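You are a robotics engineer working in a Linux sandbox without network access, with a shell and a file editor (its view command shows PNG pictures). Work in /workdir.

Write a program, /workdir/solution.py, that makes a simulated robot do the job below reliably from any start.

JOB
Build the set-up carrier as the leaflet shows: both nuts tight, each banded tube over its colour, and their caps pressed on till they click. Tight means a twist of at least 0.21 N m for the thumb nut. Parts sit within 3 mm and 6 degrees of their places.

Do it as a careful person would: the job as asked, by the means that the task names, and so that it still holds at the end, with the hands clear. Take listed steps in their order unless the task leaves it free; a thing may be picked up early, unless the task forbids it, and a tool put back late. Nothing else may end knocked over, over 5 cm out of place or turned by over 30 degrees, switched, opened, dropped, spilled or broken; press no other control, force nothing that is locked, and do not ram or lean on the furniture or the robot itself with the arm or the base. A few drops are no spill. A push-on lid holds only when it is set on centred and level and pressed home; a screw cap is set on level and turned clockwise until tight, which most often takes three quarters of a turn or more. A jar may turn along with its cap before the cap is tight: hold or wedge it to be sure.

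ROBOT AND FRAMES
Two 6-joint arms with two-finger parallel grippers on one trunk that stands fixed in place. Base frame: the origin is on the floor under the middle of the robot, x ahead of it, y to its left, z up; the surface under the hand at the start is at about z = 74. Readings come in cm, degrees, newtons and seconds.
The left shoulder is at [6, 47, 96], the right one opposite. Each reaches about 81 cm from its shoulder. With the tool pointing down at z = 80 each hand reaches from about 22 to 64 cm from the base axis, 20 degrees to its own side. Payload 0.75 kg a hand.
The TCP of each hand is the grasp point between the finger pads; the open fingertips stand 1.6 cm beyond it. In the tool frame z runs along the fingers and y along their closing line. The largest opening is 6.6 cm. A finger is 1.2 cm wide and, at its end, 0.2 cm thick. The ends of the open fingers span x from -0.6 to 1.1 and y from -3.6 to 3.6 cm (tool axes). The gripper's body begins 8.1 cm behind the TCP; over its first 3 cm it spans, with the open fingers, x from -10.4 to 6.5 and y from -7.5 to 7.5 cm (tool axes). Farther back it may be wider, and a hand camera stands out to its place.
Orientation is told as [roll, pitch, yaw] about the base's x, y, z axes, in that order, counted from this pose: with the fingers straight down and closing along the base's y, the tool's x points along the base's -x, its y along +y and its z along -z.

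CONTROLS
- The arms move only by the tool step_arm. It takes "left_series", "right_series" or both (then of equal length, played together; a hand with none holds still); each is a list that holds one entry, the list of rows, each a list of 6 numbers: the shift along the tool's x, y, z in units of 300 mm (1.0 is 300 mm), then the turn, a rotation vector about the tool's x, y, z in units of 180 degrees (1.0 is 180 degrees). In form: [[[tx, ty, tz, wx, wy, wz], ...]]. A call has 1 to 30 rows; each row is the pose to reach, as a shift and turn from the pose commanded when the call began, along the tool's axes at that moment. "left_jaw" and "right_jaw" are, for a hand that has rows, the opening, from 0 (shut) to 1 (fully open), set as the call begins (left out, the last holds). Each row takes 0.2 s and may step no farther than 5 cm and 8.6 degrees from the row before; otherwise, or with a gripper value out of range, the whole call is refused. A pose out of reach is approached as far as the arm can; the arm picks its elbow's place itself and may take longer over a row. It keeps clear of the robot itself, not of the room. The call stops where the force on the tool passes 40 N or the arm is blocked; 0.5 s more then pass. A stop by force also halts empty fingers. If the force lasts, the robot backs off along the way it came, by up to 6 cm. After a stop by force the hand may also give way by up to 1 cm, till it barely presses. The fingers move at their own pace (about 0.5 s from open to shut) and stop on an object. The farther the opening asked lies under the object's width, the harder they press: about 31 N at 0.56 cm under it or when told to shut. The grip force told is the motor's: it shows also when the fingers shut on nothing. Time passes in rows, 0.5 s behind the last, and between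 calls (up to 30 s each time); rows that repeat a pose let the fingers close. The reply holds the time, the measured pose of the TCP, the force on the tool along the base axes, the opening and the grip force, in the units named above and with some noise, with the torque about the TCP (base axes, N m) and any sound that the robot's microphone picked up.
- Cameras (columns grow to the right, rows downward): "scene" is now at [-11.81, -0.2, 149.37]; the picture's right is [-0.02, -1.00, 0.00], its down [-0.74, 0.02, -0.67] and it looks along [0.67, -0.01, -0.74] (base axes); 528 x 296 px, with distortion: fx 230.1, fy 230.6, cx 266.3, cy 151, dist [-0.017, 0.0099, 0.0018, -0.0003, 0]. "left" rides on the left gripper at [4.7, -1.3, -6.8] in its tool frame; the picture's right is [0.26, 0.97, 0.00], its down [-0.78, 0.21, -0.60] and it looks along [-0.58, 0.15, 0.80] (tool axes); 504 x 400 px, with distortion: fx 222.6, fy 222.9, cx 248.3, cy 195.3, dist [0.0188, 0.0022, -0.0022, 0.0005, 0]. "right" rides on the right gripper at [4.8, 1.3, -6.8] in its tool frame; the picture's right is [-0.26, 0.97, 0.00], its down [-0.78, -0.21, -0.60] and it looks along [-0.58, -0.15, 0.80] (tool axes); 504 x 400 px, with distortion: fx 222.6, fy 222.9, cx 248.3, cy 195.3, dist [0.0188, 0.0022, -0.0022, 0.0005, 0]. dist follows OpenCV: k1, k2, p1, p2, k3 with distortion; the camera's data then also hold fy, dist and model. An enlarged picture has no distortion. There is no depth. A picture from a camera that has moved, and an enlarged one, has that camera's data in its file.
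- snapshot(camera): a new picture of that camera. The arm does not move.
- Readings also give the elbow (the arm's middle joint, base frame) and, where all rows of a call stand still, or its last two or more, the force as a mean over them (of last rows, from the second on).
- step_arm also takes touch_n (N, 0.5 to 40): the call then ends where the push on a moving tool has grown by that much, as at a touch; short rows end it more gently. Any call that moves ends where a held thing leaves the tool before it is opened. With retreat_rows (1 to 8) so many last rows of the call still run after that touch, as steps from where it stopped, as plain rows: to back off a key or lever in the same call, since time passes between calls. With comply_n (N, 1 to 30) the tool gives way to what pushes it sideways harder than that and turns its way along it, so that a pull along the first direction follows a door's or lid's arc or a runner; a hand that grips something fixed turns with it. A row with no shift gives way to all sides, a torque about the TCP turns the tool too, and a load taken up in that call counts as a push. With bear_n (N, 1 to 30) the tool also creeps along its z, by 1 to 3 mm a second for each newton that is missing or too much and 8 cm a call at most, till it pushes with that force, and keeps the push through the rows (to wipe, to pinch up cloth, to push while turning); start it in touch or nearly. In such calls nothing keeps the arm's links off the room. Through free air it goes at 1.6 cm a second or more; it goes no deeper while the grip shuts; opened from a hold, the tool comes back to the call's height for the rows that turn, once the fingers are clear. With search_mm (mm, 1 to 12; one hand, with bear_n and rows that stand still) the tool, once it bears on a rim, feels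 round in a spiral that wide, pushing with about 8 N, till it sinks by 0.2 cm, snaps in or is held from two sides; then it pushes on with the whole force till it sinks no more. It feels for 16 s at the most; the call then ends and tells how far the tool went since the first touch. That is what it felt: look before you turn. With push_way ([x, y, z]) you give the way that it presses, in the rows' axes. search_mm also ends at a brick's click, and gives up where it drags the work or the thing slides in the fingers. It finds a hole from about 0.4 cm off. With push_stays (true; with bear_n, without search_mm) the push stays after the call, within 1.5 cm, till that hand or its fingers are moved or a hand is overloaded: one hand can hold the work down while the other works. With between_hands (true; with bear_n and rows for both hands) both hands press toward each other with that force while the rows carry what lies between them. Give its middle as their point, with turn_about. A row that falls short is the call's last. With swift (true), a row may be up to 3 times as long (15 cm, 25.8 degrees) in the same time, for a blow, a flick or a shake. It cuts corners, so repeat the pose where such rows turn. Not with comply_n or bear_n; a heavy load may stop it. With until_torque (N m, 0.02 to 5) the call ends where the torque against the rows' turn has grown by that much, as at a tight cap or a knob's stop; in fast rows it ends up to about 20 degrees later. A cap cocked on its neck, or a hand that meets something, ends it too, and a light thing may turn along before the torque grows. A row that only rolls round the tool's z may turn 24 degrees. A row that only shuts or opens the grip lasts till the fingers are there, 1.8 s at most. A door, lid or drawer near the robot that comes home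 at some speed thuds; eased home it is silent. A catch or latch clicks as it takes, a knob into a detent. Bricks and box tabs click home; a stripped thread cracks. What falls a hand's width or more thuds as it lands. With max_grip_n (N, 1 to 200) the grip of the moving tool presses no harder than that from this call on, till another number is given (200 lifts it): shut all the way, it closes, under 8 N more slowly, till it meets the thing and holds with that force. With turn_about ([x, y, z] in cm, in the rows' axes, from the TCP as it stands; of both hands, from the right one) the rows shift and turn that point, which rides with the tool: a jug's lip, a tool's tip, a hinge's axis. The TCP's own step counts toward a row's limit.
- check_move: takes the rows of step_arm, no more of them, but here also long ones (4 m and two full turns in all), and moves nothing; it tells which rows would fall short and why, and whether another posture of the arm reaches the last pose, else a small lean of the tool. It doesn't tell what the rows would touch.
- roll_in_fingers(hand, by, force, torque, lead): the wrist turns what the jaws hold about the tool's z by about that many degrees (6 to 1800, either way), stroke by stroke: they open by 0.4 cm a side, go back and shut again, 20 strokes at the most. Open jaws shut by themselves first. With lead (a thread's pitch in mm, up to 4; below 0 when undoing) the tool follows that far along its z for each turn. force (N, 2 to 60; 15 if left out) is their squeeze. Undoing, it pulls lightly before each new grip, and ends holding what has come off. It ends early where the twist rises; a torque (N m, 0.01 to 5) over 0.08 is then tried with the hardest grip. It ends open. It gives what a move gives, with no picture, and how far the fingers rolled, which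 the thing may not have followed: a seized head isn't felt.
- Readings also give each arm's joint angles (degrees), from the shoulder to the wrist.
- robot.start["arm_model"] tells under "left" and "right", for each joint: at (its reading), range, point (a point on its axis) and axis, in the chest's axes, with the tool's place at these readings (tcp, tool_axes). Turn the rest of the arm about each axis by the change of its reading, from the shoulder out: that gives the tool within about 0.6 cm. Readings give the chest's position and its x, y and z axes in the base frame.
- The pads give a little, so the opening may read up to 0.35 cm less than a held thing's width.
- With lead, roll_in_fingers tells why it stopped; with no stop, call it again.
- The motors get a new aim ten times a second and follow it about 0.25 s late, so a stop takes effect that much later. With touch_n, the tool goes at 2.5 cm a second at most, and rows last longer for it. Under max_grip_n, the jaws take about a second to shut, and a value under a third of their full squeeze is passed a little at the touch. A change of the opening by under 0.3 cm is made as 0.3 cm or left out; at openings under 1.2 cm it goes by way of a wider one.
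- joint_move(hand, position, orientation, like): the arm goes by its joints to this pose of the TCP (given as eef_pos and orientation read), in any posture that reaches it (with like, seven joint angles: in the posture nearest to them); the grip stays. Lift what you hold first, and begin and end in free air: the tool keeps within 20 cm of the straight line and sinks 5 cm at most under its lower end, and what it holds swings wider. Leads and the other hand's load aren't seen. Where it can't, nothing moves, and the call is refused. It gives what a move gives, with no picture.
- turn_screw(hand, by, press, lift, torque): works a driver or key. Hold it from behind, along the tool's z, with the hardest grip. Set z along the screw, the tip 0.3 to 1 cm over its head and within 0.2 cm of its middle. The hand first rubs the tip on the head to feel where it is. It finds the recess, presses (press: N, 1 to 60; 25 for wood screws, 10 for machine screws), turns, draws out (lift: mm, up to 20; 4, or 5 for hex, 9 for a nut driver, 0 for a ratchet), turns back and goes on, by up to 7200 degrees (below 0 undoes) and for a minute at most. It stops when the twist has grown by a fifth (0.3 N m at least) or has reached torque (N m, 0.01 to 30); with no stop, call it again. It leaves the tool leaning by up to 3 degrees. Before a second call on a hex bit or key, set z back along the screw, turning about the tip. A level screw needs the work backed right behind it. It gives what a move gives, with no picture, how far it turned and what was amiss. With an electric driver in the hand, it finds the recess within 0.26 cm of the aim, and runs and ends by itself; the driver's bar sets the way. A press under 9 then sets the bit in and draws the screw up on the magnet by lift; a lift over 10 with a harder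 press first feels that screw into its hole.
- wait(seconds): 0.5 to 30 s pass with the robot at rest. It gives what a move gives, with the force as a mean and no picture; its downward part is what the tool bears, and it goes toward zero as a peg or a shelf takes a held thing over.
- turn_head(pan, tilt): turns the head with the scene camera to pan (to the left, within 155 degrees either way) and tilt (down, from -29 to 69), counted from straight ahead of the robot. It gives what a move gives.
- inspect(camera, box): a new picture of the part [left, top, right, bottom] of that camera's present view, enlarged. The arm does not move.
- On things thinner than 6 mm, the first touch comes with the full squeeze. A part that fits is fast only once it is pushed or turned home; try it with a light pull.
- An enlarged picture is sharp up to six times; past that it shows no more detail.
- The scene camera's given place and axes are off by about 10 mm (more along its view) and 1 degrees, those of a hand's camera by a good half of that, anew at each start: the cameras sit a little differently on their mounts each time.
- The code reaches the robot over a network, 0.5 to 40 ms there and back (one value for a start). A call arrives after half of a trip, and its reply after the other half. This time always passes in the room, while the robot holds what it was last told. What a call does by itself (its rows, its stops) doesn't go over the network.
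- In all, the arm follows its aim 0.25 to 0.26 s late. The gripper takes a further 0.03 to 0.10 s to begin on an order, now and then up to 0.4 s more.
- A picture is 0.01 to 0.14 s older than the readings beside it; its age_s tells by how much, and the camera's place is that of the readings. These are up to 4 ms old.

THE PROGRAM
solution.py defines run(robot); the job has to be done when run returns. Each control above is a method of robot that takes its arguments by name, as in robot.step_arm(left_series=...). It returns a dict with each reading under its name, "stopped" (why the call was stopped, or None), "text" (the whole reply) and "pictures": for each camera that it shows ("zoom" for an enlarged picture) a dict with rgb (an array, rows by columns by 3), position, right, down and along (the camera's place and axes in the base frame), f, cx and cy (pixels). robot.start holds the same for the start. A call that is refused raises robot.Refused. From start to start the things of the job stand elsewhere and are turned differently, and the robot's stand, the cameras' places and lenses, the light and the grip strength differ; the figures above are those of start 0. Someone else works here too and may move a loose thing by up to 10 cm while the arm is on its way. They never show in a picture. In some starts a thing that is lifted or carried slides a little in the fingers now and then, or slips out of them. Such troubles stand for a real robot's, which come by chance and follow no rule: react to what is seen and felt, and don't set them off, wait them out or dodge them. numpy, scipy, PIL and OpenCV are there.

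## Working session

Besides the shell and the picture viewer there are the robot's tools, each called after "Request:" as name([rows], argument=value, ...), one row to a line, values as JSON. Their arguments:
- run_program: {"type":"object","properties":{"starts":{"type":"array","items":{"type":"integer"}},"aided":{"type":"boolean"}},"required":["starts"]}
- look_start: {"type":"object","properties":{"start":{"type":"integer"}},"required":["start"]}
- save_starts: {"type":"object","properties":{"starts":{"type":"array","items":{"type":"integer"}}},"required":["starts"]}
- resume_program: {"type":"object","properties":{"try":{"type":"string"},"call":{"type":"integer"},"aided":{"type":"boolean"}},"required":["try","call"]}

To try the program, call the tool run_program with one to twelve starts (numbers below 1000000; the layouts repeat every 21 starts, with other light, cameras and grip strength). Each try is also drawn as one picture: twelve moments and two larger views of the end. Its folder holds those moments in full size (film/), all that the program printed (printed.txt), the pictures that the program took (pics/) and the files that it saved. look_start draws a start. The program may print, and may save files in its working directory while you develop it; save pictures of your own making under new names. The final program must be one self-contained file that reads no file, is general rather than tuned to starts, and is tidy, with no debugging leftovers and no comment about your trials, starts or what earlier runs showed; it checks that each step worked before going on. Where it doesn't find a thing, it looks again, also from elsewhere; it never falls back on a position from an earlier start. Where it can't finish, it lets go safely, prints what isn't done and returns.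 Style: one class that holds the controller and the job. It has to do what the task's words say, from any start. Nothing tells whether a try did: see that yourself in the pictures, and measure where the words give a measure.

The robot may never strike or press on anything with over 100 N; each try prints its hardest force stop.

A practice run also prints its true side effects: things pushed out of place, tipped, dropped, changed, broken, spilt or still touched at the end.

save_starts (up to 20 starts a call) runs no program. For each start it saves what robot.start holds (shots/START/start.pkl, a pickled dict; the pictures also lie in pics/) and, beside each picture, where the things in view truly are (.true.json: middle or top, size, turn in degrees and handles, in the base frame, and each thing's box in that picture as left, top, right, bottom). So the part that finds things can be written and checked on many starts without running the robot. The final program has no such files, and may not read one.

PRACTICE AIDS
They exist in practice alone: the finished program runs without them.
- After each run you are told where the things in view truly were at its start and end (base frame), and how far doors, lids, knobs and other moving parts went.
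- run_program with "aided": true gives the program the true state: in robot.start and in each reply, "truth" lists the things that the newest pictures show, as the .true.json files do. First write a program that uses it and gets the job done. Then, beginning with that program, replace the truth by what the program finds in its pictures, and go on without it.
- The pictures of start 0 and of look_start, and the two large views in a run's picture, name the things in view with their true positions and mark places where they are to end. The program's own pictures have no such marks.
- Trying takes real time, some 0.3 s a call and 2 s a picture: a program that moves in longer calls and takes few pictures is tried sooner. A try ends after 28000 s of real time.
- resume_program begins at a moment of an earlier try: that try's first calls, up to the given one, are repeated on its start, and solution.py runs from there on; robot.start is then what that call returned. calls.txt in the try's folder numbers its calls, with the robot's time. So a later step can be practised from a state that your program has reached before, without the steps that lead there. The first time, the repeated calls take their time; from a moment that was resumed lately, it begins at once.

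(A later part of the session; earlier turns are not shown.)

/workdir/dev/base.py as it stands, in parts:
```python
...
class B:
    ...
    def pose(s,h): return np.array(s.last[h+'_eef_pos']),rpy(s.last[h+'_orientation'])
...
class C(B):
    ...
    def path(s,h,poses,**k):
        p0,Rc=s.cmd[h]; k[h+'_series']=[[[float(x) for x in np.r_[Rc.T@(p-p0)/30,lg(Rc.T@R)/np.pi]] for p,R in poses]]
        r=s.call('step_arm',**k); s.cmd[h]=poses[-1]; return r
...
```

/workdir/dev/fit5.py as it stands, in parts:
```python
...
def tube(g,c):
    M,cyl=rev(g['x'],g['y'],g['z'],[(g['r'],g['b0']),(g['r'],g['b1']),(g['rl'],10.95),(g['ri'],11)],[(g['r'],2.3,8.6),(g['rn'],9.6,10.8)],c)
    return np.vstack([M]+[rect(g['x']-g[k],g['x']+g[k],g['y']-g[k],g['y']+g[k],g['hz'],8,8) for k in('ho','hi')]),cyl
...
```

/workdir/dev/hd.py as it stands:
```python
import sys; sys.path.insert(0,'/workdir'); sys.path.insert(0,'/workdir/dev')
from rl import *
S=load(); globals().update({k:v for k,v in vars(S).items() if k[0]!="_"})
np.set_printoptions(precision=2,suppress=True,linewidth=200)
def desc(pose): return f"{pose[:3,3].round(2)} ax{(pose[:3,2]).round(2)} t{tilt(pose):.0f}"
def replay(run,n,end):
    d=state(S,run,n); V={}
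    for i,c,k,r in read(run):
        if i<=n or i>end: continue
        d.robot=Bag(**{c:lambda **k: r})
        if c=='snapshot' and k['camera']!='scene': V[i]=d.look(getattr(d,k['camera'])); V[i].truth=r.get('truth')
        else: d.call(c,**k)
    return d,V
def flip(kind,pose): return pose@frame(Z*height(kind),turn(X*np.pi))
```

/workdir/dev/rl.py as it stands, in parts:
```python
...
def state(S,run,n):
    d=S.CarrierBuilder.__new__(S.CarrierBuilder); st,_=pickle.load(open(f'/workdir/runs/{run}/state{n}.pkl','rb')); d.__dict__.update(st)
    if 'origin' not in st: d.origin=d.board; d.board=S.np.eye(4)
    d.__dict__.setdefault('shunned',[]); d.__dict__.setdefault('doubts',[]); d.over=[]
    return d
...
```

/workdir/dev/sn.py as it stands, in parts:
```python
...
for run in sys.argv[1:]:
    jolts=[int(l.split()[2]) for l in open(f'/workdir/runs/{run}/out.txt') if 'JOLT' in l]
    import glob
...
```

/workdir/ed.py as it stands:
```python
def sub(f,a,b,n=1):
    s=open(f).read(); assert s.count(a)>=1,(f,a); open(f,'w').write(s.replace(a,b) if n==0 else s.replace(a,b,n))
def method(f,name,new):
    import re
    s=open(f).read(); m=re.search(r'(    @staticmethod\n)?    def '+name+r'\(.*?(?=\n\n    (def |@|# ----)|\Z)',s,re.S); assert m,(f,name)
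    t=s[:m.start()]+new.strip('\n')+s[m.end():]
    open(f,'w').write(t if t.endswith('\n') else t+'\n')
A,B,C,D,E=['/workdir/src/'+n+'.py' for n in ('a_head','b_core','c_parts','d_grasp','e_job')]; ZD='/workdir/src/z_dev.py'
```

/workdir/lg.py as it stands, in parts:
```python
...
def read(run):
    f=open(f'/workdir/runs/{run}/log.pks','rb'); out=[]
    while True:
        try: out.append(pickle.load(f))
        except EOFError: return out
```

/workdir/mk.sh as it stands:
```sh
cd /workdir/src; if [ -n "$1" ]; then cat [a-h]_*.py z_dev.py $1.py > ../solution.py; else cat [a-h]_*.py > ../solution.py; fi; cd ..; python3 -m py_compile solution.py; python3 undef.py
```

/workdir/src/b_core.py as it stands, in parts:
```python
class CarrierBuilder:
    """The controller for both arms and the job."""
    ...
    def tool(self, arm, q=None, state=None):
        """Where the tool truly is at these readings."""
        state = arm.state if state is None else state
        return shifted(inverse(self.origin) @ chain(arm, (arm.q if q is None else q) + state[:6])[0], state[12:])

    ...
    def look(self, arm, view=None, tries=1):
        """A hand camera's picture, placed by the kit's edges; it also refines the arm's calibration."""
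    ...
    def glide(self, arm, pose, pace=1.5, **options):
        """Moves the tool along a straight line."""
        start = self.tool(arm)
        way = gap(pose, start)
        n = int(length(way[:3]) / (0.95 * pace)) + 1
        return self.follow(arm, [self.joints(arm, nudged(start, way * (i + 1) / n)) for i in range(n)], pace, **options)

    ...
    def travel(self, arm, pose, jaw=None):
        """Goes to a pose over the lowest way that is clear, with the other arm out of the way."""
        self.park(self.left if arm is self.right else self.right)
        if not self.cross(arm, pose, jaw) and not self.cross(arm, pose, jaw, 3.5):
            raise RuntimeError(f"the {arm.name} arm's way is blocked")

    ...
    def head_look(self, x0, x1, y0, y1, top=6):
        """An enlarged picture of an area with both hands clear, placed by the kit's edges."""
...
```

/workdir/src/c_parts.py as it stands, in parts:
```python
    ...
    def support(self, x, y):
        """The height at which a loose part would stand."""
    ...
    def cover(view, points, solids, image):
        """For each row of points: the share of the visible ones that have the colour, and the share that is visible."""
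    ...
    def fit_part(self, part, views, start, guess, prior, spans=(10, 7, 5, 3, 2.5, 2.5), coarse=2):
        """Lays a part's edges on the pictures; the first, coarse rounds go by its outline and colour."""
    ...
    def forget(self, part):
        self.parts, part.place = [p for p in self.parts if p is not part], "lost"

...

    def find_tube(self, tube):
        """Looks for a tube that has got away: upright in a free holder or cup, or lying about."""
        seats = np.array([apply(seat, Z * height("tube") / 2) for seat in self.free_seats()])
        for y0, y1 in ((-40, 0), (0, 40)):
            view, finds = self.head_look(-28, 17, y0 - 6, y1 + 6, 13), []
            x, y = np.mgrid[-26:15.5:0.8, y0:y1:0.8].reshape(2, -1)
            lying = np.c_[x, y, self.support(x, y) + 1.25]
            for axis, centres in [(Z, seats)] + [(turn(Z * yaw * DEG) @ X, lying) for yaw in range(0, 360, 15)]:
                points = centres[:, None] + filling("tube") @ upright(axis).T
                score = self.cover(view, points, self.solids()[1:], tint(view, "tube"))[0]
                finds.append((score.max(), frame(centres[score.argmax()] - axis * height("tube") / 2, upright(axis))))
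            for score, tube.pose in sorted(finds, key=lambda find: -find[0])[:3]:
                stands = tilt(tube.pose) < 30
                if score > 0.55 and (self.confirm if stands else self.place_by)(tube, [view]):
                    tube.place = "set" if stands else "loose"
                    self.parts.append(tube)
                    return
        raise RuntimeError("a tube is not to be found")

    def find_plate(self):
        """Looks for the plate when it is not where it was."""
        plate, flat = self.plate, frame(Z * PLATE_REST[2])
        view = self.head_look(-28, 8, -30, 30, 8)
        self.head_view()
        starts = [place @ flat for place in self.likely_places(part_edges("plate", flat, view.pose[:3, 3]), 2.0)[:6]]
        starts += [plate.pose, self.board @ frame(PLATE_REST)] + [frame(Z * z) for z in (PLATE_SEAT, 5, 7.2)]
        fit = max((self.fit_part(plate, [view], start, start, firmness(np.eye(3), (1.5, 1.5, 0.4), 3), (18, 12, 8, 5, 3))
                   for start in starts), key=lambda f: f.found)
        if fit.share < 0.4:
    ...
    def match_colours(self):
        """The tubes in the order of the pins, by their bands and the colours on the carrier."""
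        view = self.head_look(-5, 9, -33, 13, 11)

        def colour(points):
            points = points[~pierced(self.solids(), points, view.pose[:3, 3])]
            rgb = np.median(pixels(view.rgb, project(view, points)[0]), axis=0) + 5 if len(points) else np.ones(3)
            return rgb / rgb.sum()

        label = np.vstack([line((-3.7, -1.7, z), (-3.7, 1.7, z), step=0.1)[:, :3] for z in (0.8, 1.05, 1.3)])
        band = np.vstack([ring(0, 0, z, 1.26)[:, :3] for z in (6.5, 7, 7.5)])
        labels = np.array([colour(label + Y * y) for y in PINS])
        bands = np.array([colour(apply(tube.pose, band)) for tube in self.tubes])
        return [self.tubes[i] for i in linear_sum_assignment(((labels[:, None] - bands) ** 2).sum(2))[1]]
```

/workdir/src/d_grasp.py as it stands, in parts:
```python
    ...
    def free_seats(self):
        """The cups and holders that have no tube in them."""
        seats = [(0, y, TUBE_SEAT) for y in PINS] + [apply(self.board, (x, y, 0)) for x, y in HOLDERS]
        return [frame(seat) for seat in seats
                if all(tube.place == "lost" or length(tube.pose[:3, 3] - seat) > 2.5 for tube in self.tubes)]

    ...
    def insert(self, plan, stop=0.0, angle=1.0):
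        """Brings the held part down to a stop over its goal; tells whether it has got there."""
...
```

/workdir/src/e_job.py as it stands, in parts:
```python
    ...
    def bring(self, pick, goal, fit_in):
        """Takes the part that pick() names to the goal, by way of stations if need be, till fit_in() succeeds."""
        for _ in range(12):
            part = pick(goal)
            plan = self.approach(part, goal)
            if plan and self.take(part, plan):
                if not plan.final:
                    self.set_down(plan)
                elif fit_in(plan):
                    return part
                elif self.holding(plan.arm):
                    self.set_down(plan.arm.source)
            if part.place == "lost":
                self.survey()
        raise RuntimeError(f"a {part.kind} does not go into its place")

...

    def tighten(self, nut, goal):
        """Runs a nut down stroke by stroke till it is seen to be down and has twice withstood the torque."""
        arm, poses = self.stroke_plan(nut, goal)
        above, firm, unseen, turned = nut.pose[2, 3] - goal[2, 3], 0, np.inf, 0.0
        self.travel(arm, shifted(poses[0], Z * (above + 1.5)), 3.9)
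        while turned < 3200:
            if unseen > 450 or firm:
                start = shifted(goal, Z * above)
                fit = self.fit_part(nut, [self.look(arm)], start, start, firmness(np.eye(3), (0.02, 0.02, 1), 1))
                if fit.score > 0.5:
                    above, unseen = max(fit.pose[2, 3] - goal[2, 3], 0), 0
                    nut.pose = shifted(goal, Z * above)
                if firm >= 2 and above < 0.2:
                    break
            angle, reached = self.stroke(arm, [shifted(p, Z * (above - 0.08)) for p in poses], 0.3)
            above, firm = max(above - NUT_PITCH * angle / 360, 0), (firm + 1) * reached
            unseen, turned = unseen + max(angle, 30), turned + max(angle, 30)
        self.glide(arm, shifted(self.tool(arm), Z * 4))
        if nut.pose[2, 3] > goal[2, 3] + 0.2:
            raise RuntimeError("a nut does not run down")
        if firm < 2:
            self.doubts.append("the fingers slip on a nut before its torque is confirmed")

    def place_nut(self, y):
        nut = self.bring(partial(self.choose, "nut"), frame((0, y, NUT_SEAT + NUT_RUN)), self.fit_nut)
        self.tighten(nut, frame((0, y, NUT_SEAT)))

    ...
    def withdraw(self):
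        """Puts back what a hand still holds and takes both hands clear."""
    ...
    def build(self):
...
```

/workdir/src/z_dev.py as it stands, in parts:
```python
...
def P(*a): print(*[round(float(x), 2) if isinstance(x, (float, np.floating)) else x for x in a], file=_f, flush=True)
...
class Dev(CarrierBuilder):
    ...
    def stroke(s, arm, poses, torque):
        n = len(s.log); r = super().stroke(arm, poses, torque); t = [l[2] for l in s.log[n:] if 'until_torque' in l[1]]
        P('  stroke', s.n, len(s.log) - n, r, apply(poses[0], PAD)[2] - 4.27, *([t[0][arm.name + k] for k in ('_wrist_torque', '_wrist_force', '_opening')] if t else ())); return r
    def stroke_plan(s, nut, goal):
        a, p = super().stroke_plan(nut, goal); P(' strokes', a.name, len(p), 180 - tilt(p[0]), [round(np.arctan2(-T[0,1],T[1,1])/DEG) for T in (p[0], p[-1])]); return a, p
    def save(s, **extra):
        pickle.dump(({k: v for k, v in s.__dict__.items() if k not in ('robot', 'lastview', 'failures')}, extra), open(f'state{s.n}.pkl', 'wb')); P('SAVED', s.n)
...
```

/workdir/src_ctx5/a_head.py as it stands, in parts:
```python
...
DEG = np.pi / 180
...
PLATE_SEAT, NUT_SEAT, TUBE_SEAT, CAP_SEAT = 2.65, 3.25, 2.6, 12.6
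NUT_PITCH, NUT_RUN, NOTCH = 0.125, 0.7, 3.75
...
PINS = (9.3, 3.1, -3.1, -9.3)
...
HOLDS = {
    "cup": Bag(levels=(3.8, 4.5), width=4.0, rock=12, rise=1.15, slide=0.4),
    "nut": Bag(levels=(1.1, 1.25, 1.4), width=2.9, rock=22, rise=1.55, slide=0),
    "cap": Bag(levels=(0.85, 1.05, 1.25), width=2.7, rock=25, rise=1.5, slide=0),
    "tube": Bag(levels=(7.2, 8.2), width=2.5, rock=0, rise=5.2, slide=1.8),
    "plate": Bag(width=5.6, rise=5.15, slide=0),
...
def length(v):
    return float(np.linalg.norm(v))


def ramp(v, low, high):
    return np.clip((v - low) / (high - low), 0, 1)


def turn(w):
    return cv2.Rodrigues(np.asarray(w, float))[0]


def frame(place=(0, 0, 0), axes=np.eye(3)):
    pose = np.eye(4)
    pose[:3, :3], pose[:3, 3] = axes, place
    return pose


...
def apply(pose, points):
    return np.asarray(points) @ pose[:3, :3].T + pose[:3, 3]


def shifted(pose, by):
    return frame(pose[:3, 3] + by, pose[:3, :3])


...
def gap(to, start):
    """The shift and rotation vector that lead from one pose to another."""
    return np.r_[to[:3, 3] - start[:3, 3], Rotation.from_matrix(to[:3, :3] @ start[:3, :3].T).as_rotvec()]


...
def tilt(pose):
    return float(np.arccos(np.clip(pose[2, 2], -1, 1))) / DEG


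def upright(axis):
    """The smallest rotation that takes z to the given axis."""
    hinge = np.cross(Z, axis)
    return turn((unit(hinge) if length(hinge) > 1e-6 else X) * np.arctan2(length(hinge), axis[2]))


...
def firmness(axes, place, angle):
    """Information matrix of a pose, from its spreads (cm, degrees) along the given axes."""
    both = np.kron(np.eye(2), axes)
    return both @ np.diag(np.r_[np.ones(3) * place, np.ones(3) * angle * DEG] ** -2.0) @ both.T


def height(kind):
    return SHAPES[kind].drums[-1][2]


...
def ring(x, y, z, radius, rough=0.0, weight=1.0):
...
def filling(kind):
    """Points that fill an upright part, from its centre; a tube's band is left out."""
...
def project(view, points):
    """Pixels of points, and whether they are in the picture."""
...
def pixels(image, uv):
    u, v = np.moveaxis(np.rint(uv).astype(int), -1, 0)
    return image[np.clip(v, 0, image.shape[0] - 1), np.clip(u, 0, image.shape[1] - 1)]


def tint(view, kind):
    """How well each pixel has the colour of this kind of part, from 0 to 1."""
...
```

```bash
cd /workdir/dev; nproc; cat > nz.py <<'E'
from hd import *
import re,glob
run=sys.argv[1]
L=open(f'/workdir/runs/{run}/out.txt').read().split('\n')
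marks=[(int(l.split()[-2]),l) for l in L if l.startswith('=====')]+[(10**6,'')]
for (n,l),(e,_) in zip(marks,marks[1:]):
    if ' nut ' not in l: continue
    y=15.5 if 'nut 1' in l else -15.5
    st=[int(x.split()[1]) for x in L if x.startswith('  stroke ') and n<int(x.split()[1])<=e]
    if not st: continue
    d,V=replay(run,n,min(e,st[0]+150))
    goal=frame((0,y,NUT_SEAT)); nut=Bag(kind='nut',pose=goal,place='set'); d.parts.append(nut); out=[]
    for i,v in V.items():
        if i<st[0]-8: continue
        tz=[t['centre'][2]-78.95 for t in v.truth if t['name'].endswith('nut') and t['centre'][2]>78 and (t['centre'][1]-d.origin[1,3])*y>0]
        if not tz or v.tool[2,3]>7.5: continue
        s=shifted(goal,Z*max(tz[0],0)); r=[]
        for p in (0.02,0.1,0.3):
            f=d.fit_part(nut,[v],s,s,firmness(np.eye(3),(p,p,1),1)); r.append(f.pose[2,3]-NUT_SEAT-tz[0])
        out.append(r)
    o=np.array(out); print(run[-3:],y,len(o),'mean',o.mean(0),'max',np.abs(o).max(0),'last',o[-1])
E
for s in 127 132 136 152 156 158 162 163 164 165 166 167; do echo 023_start$s; done | OMP_NUM_THREADS=1 xargs -P 4 -n 1 python3 nz.py
```

```text
2Traceback (most recent call last):
  File "/workdir/dev/nz.py", line 11, in <module>
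    d,V=replay(run,n,min(e,st[0]+150))
        ~~~~~~^^^^^^^^^^^^^^^^^^^^^^^^
  File "/workdir/dev/hd.py", line 11, in replay
    if c=='snapshot' and k['camera']!='scene': V[i]=d.look(getattr(d,k['camera'])); V[i].truth=r.get('truth')
                                                    ~~~~~~^^^^^^^^^^^^^^^^^^^^^^^^
  File "sol", line 661, in look
  File "sol", line 652, in snap
  File "sol", line 494, in call
AttributeError: 'types.SimpleNamespace' object has no attribute 'wait'
Traceback (most recent call last):
  File "/workdir/dev/nz.py", line 11, in <module>
    d,V=replay(run,n,min(e,st[0]+150))
        ~~~~~~^^^^^^^^^^^^^^^^^^^^^^^^
  File "/workdir/dev/hd.py", line 11, in replay
    if c=='snapshot' and k['camera']!='scene': V[i]=d.look(getattr(d,k['camera'])); V[i].truth=r.get('truth')
                                                    ~~~~~~^^^^^^^^^^^^^^^^^^^^^^^^
  File "sol", line 661, in look
  File "sol", line 652, in snap
  File "sol", line 494, in call
AttributeError: 'types.SimpleNamespace' object has no attribute 'wait'
Traceback (most recent call last):
  File "/workdir/dev/nz.py", line 11, in <module>
    d,V=replay(run,n,min(e,st[0]+150))
        ~~~~~~^^^^^^^^^^^^^^^^^^^^^^^^
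  File "/workdir/dev/hd.py", line 11, in replay
    if c=='snapshot' and k['camera']!='scene': V[i]=d.look(getattr(d,k['camera'])); V[i].truth=r.get('truth')
                                                    ~~~~~~^^^^^^^^^^^^^^^^^^^^^^^^
  File "sol", line 661, in look
  File "sol", line 652, in snap
  File "sol", line 494, in call
AttributeError: 'types.SimpleNamespace' object has no attribute 'wait'
Traceback (most recent call last):
  File "/workdir/dev/nz.py", line 11, in <module>
    d,V=replay(run,n,min(e,st[0]+150))
        ~~~~~~^^^^^^^^^^^^^^^^^^^^^^^^
  File "/workdir/dev/hd.py", line 11, in replay
    if c=='snapshot' and k['camera']!='scene': V[i]=d.look(getattr(d,k['camera'])); V[i].truth=r.get('truth')
                                                    ~~~~~~^^^^^^^^^^^^^^^^^^^^^^^^
  File "sol", line 661, in look
  File "sol", line 652, in snap
  File "sol", line 494, in call
AttributeError: 'types.SimpleNamespace' object has no attribute 'wait'
Traceback (most recent call last):
  File "/workdir/dev/nz.py", line 11, in <module>
    d,V=replay(run,n,min(e,st[0]+150))
        ~~~~~~^^^^^^^^^^^^^^^^^^^^^^^^
  File "/workdir/dev/hd.py", line 11, in replay
    if c=='snapshot' and k['camera']!='scene': V[i]=d.look(getattr(d,k['camera'])); V[i].truth=r.get('truth')
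                                                    ~~~~~~^^^^^^^^^^^^^^^^^^^^^^^^
  File "sol", line 661, in look
  File "sol", line 652, in snap
  File "sol", line 494, in call
AttributeError: 'types.SimpleNamespace' object has no attribute 'wait'
Traceback (most recent call last):
  File "/workdir/dev/nz.py", line 11, in <module>
    d,V=replay(run,n,min(e,st[0]+150))
        ~~~~~~^^^^^^^^^^^^^^^^^^^^^^^^
  File "/workdir/dev/hd.py", line 11, in replay
    if c=='snapshot' and k['camera']!='scene': V[i]=d.look(getattr(d,k['camera'])); V[i].truth=r.get('truth')
                                                    ~~~~~~^^^^^^^^^^^^^^^^^^^^^^^^
  File "sol", line 661, in look
  File "sol", line 652, in snap
  File "sol", line 494, in call
AttributeError: 'types.SimpleNamespace' object has no attribute 'wait'
Traceback (most recent call last):
  File "/workdir/dev/nz.py", line 11, in <module>
    d,V=replay(run,n,min(e,st[0]+150))
        ~~~~~~^^^^^^^^^^^^^^^^^^^^^^^^
  File "/workdir/dev/hd.py", line 11, in replay
    if c=='snapshot' and k['camera']!='scene': V[i]=d.look(getattr(d,k['camera'])); V[i].truth=r.get('truth')
                                                    ~~~~~~^^^^^^^^^^^^^^^^^^^^^^^^
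  File "sol", line 661, in look
  File "sol", line 652, in snap
  File "sol", line 494, in call
AttributeError: 'types.SimpleNamespace' object has no attribute 'wait'
Traceback (most recent call last):
  File "/workdir/dev/nz.py", line 11, in <module>
    d,V=replay(run,n,min(e,st[0]+150))
        ~~~~~~^^^^^^^^^^^^^^^^^^^^^^^^
  File "/workdir/dev/hd.py", line 11, in replay
    if c=='snapshot' and k['camera']!='scene': V[i]=d.look(getattr(d,k['camera'])); V[i].truth=r.get('truth')
                                                    ~~~~~~^^^^^^^^^^^^^^^^^^^^^^^^
  File "sol", line 661, in look
  File "sol", line 652, in snap
  File "sol", line 494, in call
AttributeError: 'types.SimpleNamespace' object has no attribute 'wait'
Traceback (most recent call last):
  File "/workdir/dev/nz.py", line 11, in <module>
    d,V=replay(run,n,min(e,st[0]+150))
        ~~~~~~^^^^^^^^^^^^^^^^^^^^^^^^
  File "/workdir/dev/hd.py", line 11, in replay
    if c=='snapshot' and k['camera']!='scene': V[i]=d.look(getattr(d,k['camera'])); V[i].truth=r.get('truth')
                                                    ~~~~~~^^^^^^^^^^^^^^^^^^^^^^^^
  File "sol", line 661, in look
  File "sol", line 652, in snap
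  File "sol", line 494, in call
AttributeError: 'types.SimpleNamespace' object has no attribute 'wait'
Traceback (most recent call last):
  File "/workdir/dev/nz.py", line 11, in <module>
    d,V=replay(run,n,min(e,st[0]+150))
        ~~~~~~^^^^^^^^^^^^^^^^^^^^^^^^
  File "/workdir/dev/hd.py", line 11, in replay
    if c=='snapshot' and k['camera']!='scene': V[i]=d.look(getattr(d,k['camera'])); V[i].truth=r.get('truth')
                                                    ~~~~~~^^^^^^^^^^^^^^^^^^^^^^^^
  File "sol", line 661, in look
  File "sol", line 652, in snap
  File "sol", line 494, in call
AttributeError: 'types.SimpleNamespace' object has no attribute 'wait'
Traceback (most recent call last):
  File "/workdir/dev/nz.py", line 11, in <module>
    d,V=replay(run,n,min(e,st[0]+150))
        ~~~~~~^^^^^^^^^^^^^^^^^^^^^^^^
  File "/workdir/dev/hd.py", line 11, in replay
    if c=='snapshot' and k['camera']!='scene': V[i]=d.look(getattr(d,k['camera'])); V[i].truth=r.get('truth')
                                                    ~~~~~~^^^^^^^^^^^^^^^^^^^^^^^^
  File "sol", line 661, in look
  File "sol", line 652, in snap
  File "sol", line 494, in call
AttributeError: 'types.SimpleNamespace' object has no attribute 'wait'
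Traceback (most recent call last):
  File "/workdir/dev/nz.py", line 11, in <module>
    d,V=replay(run,n,min(e,st[0]+150))
        ~~~~~~^^^^^^^^^^^^^^^^^^^^^^^^
  File "/workdir/dev/hd.py", line 11, in replay
    if c=='snapshot' and k['camera']!='scene': V[i]=d.look(getattr(d,k['camera'])); V[i].truth=r.get('truth')
                                                    ~~~~~~^^^^^^^^^^^^^^^^^^^^^^^^
  File "sol", line 661, in look
  File "sol", line 652, in snap
  File "sol", line 494, in call
AttributeError: 'types.SimpleNamespace' object has no attribute 'wait'
```

```bash
cd /workdir/dev; sed -i "s/d.robot=Bag(\*\*{c:lambda \*\*k: r})/d.robot=Bag(**{'wait':lambda **k: d.reading, c:lambda **k: r})/" hd.py; for s in 127 132 136 152 156 158 162 163 164 165 166 167; do echo 023_start$s; done | OMP_NUM_THREADS=1 xargs -P 2 -n 1 python3 nz.py 2>&1 | tail -30
```

```text
127 15.5 6 mean [-0.02 -0.01 -0.  ] max [0.07 0.05 0.04] last [-0.    0.02  0.04]
127 -15.5 6 mean [0.05 0.04 0.04] max [0.07 0.07 0.07] last [0.07 0.07 0.07]
132 15.5 6 mean [-0.01  0.    0.01] max [0.05 0.04 0.05] last [0.01 0.03 0.05]
132 -15.5 2 mean [-0.02 -0.01  0.01] max [0.04 0.03 0.03] last [-0.04 -0.03 -0.  ]
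136 15.5 6 mean [0.01 0.01 0.  ] max [0.05 0.06 0.07] last [0.05 0.05 0.06]
136 -15.5 6 mean [-0.06 -0.02  0.  ] max [0.14 0.08 0.06] last [-0.04 -0.01  0.01]
152 15.5 7 mean [0.03 0.02 0.01] max [0.06 0.06 0.06] last [0.02 0.01 0.02]
152 -15.5 6 mean [0.06 0.02 0.  ] max [0.09 0.06 0.06] last [0.09 0.05 0.04]
156 15.5 7 mean [-0.04 -0.04 -0.03] max [0.09 0.1  0.09] last [-0.02 -0.01  0.02]
156 -15.5 6 mean [0.12 0.09 0.07] max [0.19 0.15 0.13] last [0.19 0.15 0.11]
158 15.5 7 mean [0.05 0.04 0.04] max [0.06 0.07 0.07] last [0.04 0.05 0.05]
158 -15.5 7 mean [0.1  0.09 0.08] max [0.16 0.14 0.13] last [0.16 0.14 0.13]
162 15.5 6 mean [0.01 0.01 0.02] max [0.05 0.06 0.06] last [0.02 0.02 0.02]
162 -15.5 7 mean [-0.06  0.    0.04] max [0.1  0.04 0.08] last [-0.03  0.01  0.05]
163 15.5 6 mean [-0.01  0.    0.01] max [0.04 0.03 0.04] last [-0.01  0.01  0.02]
163 -15.5 6 mean [0.04 0.05 0.05] max [0.1  0.09 0.09] last [0.08 0.08 0.08]
164 15.5 6 mean [0.02 0.03 0.04] max [0.06 0.08 0.09] last [0.04 0.07 0.09]
164 -15.5 6 mean [0.01 0.03 0.03] max [0.03 0.08 0.08] last [0.01 0.04 0.04]
165 15.5 7 mean [-0.02 -0.02 -0.01] max [0.06 0.06 0.06] last [-0. -0. -0.]
165 -15.5 6 mean [0.03 0.04 0.05] max [0.06 0.07 0.07] last [0.06 0.07 0.07]
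166 15.5 6 mean [0.03 0.03 0.04] max [0.06 0.07 0.1 ] last [0.05 0.07 0.09]
166 -15.5 6 mean [0.02 0.02 0.02] max [0.04 0.06 0.06] last [0.03 0.05 0.04]
167 15.5 6 mean [0.01 0.02 0.04] max [0.06 0.08 0.1 ] last [0.01 0.03 0.04]
167 -15.5 22 mean [0.27 0.24 0.21] max [0.42 0.37 0.39] last [0.34 0.37 0.39]
```

```bash
cd /workdir; grep -n "===== nut 2" -A70 runs/023_start132/out.txt | grep -i "stroke\|SEATED\|SLID\|look\|plan" | cut -c1-170 | awk 'NR<12 || NR%8==0' | head -24; grep -n "===== tube 1" -A60 runs/023_start166/out.txt | cut -c1-200 | sed -n 14,36p
```

```text
147- plan nut [-3.16 30.24 -0.  ] ax[-0. -0.] t0 -> left yaw-9 lean-0 roll0 z1.10 st50.3 | yaw-54 lean-0 roll0 z1.10 st56.5 [-19.21  -7.     0.  ] False 7.58 0.71
148- plan nut [-3.16 30.24 -0.  ] ax[-0. -0.] t0 -> left yaw-9 lean-0 roll0 z1.10 st50.3 | yaw-54 lean-0 roll0 z1.10 st56.5 [-19.21  -7.     0.  ] False 7.58 0.76
150- plan nut [-3.15 30.2  -0.  ] ax[-0. -0.] t0 -> left yaw-9 lean-0 roll0 z1.10 st50.4 | yaw-54 lean-0 roll0 z1.10 st56.5 [-19.21  -7.     0.  ] False 7.58 0.74
156- plan nut [-19.21  -7.     0.  ] ax[0. 0.] t0 -> right yaw54 lean29 roll0 z1.10 st50.2 | yaw22 lean29 roll0 z5.05 st58.1 [  0.   -15.5    3.95] True 2.96 0.47
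157- plan nut [-19.21  -7.     0.  ] ax[0. 0.] t0 -> right yaw54 lean29 roll0 z1.10 st50.2 | yaw22 lean29 roll0 z5.05 st58.1 [  0.   -15.5    3.95] True 2.96 0.49
159- plan nut [-15.72  -8.03   0.  ] ax[0. 0.] t0 -> right yaw51 lean29 roll0 z1.10 st51.4 | yaw22 lean29 roll0 z5.05 st58.0 [  0.   -15.5    3.95] True 3.03 0.43
161- plan nut [-10.93  -9.41  -0.  ] ax[0. 0.] t0 -> right yaw77 lean29 roll0 z1.10 st55.1 | yaw22 lean29 roll0 z5.05 st58.0 [  0.   -15.5    3.95] True 3.5 0.34
163- plan nut [-10.91  -9.43   0.  ] ax[-0. -0.] t0 -> right yaw77 lean29 roll0 z1.10 st55.1 | yaw22 lean29 roll0 z5.05 st58.1 [  0.   -15.5    3.95] True 3.51 0.33
170- SEATED 359 nut True [ -0.01 -15.52   3.97] ax[0.1 0. ] t0 0.9 0.91 ERR [-0.01 -0.02  0.07] true t0
171- strokes right 6 43.0 [26, -8]
172-  stroke 367 6 (37.5, False) 1.08 [0.0, -0.08, 0.14] [-13.8, -14.9, 4.2] 2.73
177-  stroke 389 4 (37.5, False) 1.01 [0.09, 0.09, 0.09] [-10.1, -11.4, 3.8] 2.92
185-  stroke 423 4 (37.5, False) 0.9 [0.09, -0.1, 0.15] [-12.0, -12.4, 4.5] 2.92
193-  stroke 455 4 (37.5, False) 0.79 [0.07, -0.07, 0.13] [-9.7, -10.8, 4.0] 2.85
201-  stroke 489 5 (37.5, False) 0.72 [0.07, -0.1, 0.17] [-12.3, -13.1, 3.8] 2.85
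209-  stroke 521 4 (37.5, False) 0.61 [0.03, 0.0, 0.15] [-10.6, -11.4, 4.2] 2.73
182-  head 413 0.81
183-  loose tube 1 [ 3.95 -3.39  3.95] ax[-56.9  -3.1] t84 TILTED 0.51 0.51 ERR [ -1.51 -12.99  -3.58] true t0
184-  FIND tube 413 loose [ 3.95 -3.39  3.95] ax[-56.9  -3.1] t84 ERR [ -1.51 -12.99  -3.58] true t0
185- plan tube [ 3.95 -3.39  3.95] ax[-56.9  -3.1] t84 -> right yaw-176 lean-30 roll6 z4.70 st55.1 | yaw49 lean54 roll0 z9.80 st56.4 [0.  9.3 2.6] True 6.49 0.93
186-  loose tube 1 [ 5.06 -3.66  6.04] ax[-55.9  -0.4] t103 TILTED 0.41 0.41 ERR [ -0.3  -13.    -3.26] true t0
187-  loose tube 3 [ 5.57 -3.3   5.25] ax[-56.3  -2.6] t100 TILTED 0.26 0.26 ERR [  0.17 -12.85  -3.84] true t0
188-  head 422 0.85
189-  head 423 0.83
190-  head 424 0.8
191-  loose tube 1 [-2.17 -5.45  2.57] ax[-16.  -54.9] t87 TILTED 0.46 0.46 ERR [-10.21  12.77  -2.66] true t0
192-  loose tube 1 [ 3.84 -2.49  3.8 ] ax[-56.  -10.7] t84 TILTED 0.57 0.57 ERR [ -1.54 -12.81  -3.72] true t0
193-  FIND tube 424 loose [ 3.84 -2.49  3.8 ] ax[-56.  -10.7] t84 ERR [ -1.54 -12.81  -3.72] true t0
194- plan tube [ 3.84 -2.49  3.8 ] ax[-56.  -10.7] t84 -> left yaw-165 lean-35 roll35 z4.55 st55.2 | yaw-39 lean39 roll0 z9.80 st48.8 [0.  9.3 2.6] True 7.59 0.95
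195-  loose tube 1 [-5.32 -4.9   5.54] ax[54.   7.8] t108 TILTED 0.4 0.4 ERR [ -0.13 -13.45  -4.23] true t0
196-  loose tube 3 [-4.9  -4.68  2.97] ax[56.2  9.5] t84 TILTED 0.31 0.31 ERR [  0.5  -13.07  -4.58] true t0
197-  head 433 0.85
198-  head 434 0.83
199-  head 435 0.81
200-  loose tube 1 [-4.23 -7.24  2.52] ax[ 9.8 56.4] t87 TILTED 0.46 0.46 ERR [ -3.28 -11.13  -5.31] true t0
201-  loose tube 1 [-3.76 -1.93  3.66] ax[ 10.7 -55.1] t101 TILTED 0.47 0.47 ERR [ -2.74 -16.53  -5.53] true t0
202-  loose tube 1 [ 3.98 -2.78  3.85] ax[-56.4  -8.5] t85 TILTED 0.53 0.53 ERR [ -1.43 -12.9   -3.73] true t0
203-  FIND tube 435 loose [ 3.98 -2.78  3.85] ax[-56.4  -8.5] t85 ERR [ -1.43 -12.9   -3.73] true t0
204- plan tube [ 3.98 -2.78  3.85] ax[-56.4  -8.5] t85 -> right yaw9 lean39 roll-1 z4.54 st51.5 | yaw-116 lean-45 roll0 z9.80 st58.9 [0.  9.3 2.6] True 7.94 0.97
```

```bash
cd /workdir; cat > /tmp/e2.py <<'E'
import sys; sys.path.insert(0,'/workdir')
from ed import *
method(E,'tighten','''
    def tighten(self, nut, goal):
        """Runs a nut down stroke by stroke till it withstands the torque again and again,
        and is seen to be down or has made most of the thread's turns."""
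        arm, poses = self.stroke_plan(nut, goal)
        above, firm, unseen, turned, effort = nut.pose[2, 3] - goal[2, 3], 0, np.inf, 0.0, 0.0
        self.travel(arm, shifted(poses[0], Z * (above + 1.5)), 3.9)
        while True:
            if unseen > 450 or firm:
                start = shifted(goal, Z * above)
                fit = self.fit_part(nut, [self.look(arm)], start, start, firmness(np.eye(3), (0.3, 0.3, 1), 1))
                if fit.score > 0.5:
                    above, unseen = max(fit.pose[2, 3] - goal[2, 3], 0), 0
            down = above < 0.2 or firm >= 3 and turned * NUT_PITCH / 360 > 0.7 * NUT_RUN
            if down and firm >= 2 or firm >= 12 or effort > 4000:
                break
            angle, reached = self.stroke(arm, [shifted(p, Z * (above - 0.08)) for p in poses], 0.3)
            above, firm = max(above - NUT_PITCH * angle / 360, 0), (firm + 1) * reached
            turned, unseen, effort = turned + angle * (firm < 2), unseen + max(angle, 30), effort + max(angle, 30)
        self.glide(arm, shifted(self.tool(arm), Z * 4))
        if not down:
            raise RuntimeError("a nut does not run down")
        nut.pose = goal
        if firm < 2:
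            self.doubts.append("the fingers slip on a nut before its torque is confirmed")
''')
method(C,'find_tube','''
    def find_tube(self, tube):
        """Looks for a tube that has got away, by its body and its band: upright in a free seat, or lying about."""
        half, solids = Z * height("tube") / 2, self.solids()[1:]
        band = np.vstack([ring(0, 0, z, 0.6)[::5, :3] for z in (6.5, 7, 7.5)]) - half
        finds = []
        for y0, y1 in ((-48, 0), (0, 48)):
            view = self.head_look(-32, 20, y0 - 6, y1 + 6, 13)
            rgb = view.rgb + 5
            banded = (ramp(np.linalg.norm(rgb / rgb.sum(2, keepdims=True) - tube.band / tube.band.sum(), axis=2), 0.16, 0.08)
                      * ramp(rgb.sum(2) / tube.band.sum(), 0.5, 0.7))
            x, y = np.mgrid[-32:19:0.8, y0:y1:0.8].reshape(2, -1)
            choices = [(Z, apply(seat, half)[None]) for seat in self.free_seats() if y0 <= seat[1, 3] < y1]
            choices += [(turn(Z * yaw * DEG) @ X, np.c_[x, y, self.support(x, y) + 1.25]) for yaw in range(0, 360, 15)]
            for axis, centres in choices:
                axes = upright(axis)
                score = self.cover(view, centres[:, None] + filling("tube") @ axes.T, solids, tint(view, "tube"))[0]
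                score = np.minimum(score, 0.3 + self.cover(view, centres[:, None] + band @ axes.T, solids, banded)[0])
                finds.append((score.max() + (axis is Z and score.max() > 0.5), view,
                              frame(centres[score.argmax()] - axes @ half, axes)))
        for score, view, tube.pose in sorted(finds, key=lambda find: -find[0])[:5]:
            stands = tilt(tube.pose) < 30
            if score > 0.5 and (self.confirm if stands else self.place_by)(tube, [view]):
                tube.place = "set" if stands else "loose"
                self.parts.append(tube)
                return
        raise RuntimeError("a tube is not to be found")
''')
sub(C,'''            rgb = np.median(pixels(view.rgb, project(view, points)[0]), axis=0) + 5 if len(points) else np.ones(3)
            return rgb / rgb.sum()
''','''            return np.median(pixels(view.rgb, project(view, points)[0]), axis=0) + 5 if len(points) else np.ones(3)
''')
sub(C,'''        bands = np.array([colour(apply(tube.pose, band)) for tube in self.tubes])
        return [self.tubes[i] for i in linear_sum_assignment(((labels[:, None] - bands) ** 2).sum(2))[1]]''','''        for tube in self.tubes:
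            tube.band = colour(apply(tube.pose, band))
        unlike = [[length(rgb / rgb.sum() - tube.band / tube.band.sum()) ** 2 for tube in self.tubes] for rgb in labels]
        return [self.tubes[i] for i in linear_sum_assignment(unlike)[1]]''')
sub(C,"labels = np.array([colour(label + Y * y) for y in PINS])","labels = [colour(label + Y * y) for y in PINS]")
sub(E,'''            part = pick(goal)
''','''            part = pick(goal)
            if part.place == "set" and length(gap(part.pose, goal)[:3]) < 1:
                return part
''')
E
python3 /tmp/e2.py; sh mk.sh x9; cd dev; cat > ft.py <<'E'
from hd import *
run='023_start166'
d,V=replay(run,382,409); L={i:(c,k,r) for i,c,k,r in read(run)}
print([(i,L[i][0]) for i in range(1,12)],[(i,L[i][0]) for i in range(409,415)])
d0=state(S,run,31); d0.robot=Bag(inspect=lambda **k: L[[i for i in range(1,12) if L[i][0]=='inspect'][-1]][2]); d0.park=lambda a:None; d0.match_colours(); print([t.band for t in d0.tubes])
for t,t0 in zip(d.tubes,d0.tubes): t.band=t0.band
d.park=lambda a:None
for k in range(4):
    seq=iter([413,411]); d.robot=Bag(inspect=lambda **k: L[next(seq)][2])
    t=d.tubes[k]; was=t.pose; d.forget(t); t0=time.time()
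    try: d.find_tube(t); print(k,t.place,desc(t.pose),time.time()-t0)
    except RuntimeError as e: print(k,e); t.pose=was; t.place='set'; d.parts.append(t)
E
python3 ft.py
```

```text
[(1, 'step_arm'), (2, 'step_arm'), (3, 'turn_head'), (4, 'wait'), (5, 'snapshot'), (6, 'inspect'), (7, 'inspect'), (8, 'step_arm'), (9, 'snapshot'), (10, 'step_arm'), (11, 'snapshot')] [(409, 'snapshot'), (410, 'step_arm'), (411, 'inspect'), (412, 'inspect'), (413, 'inspect'), (414, 'step_arm')]
[array([ 47.6 ,  74.57, 120.63], dtype=float32), array([153.51, 146.11, 138.25], dtype=float32), array([ 50.9 , 105.1 ,  62.92], dtype=float32), array([155.5 ,  87.52,  31.57], dtype=float32)]
0 set [0.  9.3 2.6] ax[-0. -0.  1.] t0 17.034775733947754
1 set [  6.5 -23.5   0. ] ax[ 0.   -0.01  1.  ] t0 38.922489404678345
2 set [ -1.5 -30.5   0. ] ax[ 0.   -0.01  1.  ] t0 18.323890209197998
3 set [  6.5 -30.5   0. ] ax[ 0. -0.  1.] t0 19.68986964225769
```

```bash
cd /workdir; cat > /tmp/e3.py <<'E'
import sys; sys.path.insert(0,'/workdir')
from ed import *
sub(C,'''                score = self.cover(view, centres[:, None] + filling("tube") @ axes.T, solids, tint(view, "tube"))[0]
                score = np.minimum(score, 0.3 + self.cover(view, centres[:, None] + band @ axes.T, solids, banded)[0])
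''','''                score = self.cover(view, centres[:, None] + filling("tube") @ axes.T, solids, tint(view, "tube"))[0]
                dark = score > 0.5
                marked = self.cover(view, centres[dark, None] + band @ axes.T, solids, banded)[0]
                score[dark] = np.minimum(score[dark], 0.3 + marked)
''')
E
python3 /tmp/e3.py
cat > src/x10.py <<'E'
class Drop(Dev):
    countdown = None; wanted = 0
    def lift(s, plan, part, *a):
        if s.wanted:
            s.wanted -= 1; s.countdown = s.dice.randint(2, {'tube': 28, 'plate': 16}.get(part.kind, 22))
        return super().lift(plan, part, *a)
    def let_go(s, *a):
        s.countdown = None; return super().let_go(*a)
    def play(s, arm, commands, jaw=None, **k):
        if s.countdown is not None and arm.held:
            if len(commands) > s.countdown:
                c = s.countdown; s.countdown = None
                if c: super().play(arm, commands[:c], jaw, **k)
                P('  INJECT', s.n, arm.held.kind, desc(arm.held.pose))
                super().play(arm, [commands[c]] * 2, min(HOLDS[arm.held.kind].width + 0.6, 6.6)); super().play(arm, [commands[c]] * 4, 0)
                return False
            s.countdown -= len(commands)
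        return super().play(arm, commands, jaw, **k)
    def tighten(s, nut, goal): pass
def main(d):
    d.__class__ = Drop
    if not hasattr(d,'done'): d.done=[]; d.dice = np.random.RandomState(int(abs(d.robot.start['left_eef_pos'][0]) * 100))
    steps=CarrierBuilder.steps(d)
    drops = {f'cup {d.dice.randint(1,5)}', f'nut {d.dice.randint(1,3)}', 'tube 1', 'tube 3', 'cap 1', 'cap 3'} | ({'keeper plate'} if d.dice.rand() < 0.7 else set())
    def wrap(name,step):
        def f():
            P('=====',name,d.n,d.reading['t']); d.wanted = int(name in drops)
            if time.time() - d.t0 > 4500: return
            if name.startswith('cap') and length(d.tubes[int(name[-1]) - 1].pose[:3, 3] - (0, PINS[int(name[-1]) - 1], TUBE_SEAT)) > 1: return
            try: step()
            except Exception as e:
                P('FAILED',name,traceback.format_exc()[-600:])
                if name == 'finding the kit': raise
                d.withdraw()
            d.done.append(name); d.save()
        return name,f
    Dev.steps=lambda s: [wrap(*x) for x in steps if x[0] not in d.done and x[0] not in ('tube 4', 'cap 2', 'cap 4') and (x[0][:3] != 'nut' or x[0] in drops)]
    d.build(); P('OVER',d.over)
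    P('END',[(t['name'].split()[-1],t['centre'],t.get('tilt')) for t in getattr(d,'truth',[])])
E
sh mk.sh x10; cd dev; python3 ft.py | tail -4
```

```text
0 set [0.  9.3 2.6] ax[-0. -0.  1.] t0 19.181968212127686
1 set [  6.5 -23.5   0. ] ax[ 0.   -0.01  1.  ] t0 20.732728004455566
2 set [ -1.5 -30.5   0. ] ax[ 0.   -0.01  1.  ] t0 19.631921529769897
3 set [  6.5 -30.5   0. ] ax[ 0. -0.  1.] t0 17.076706409454346
```

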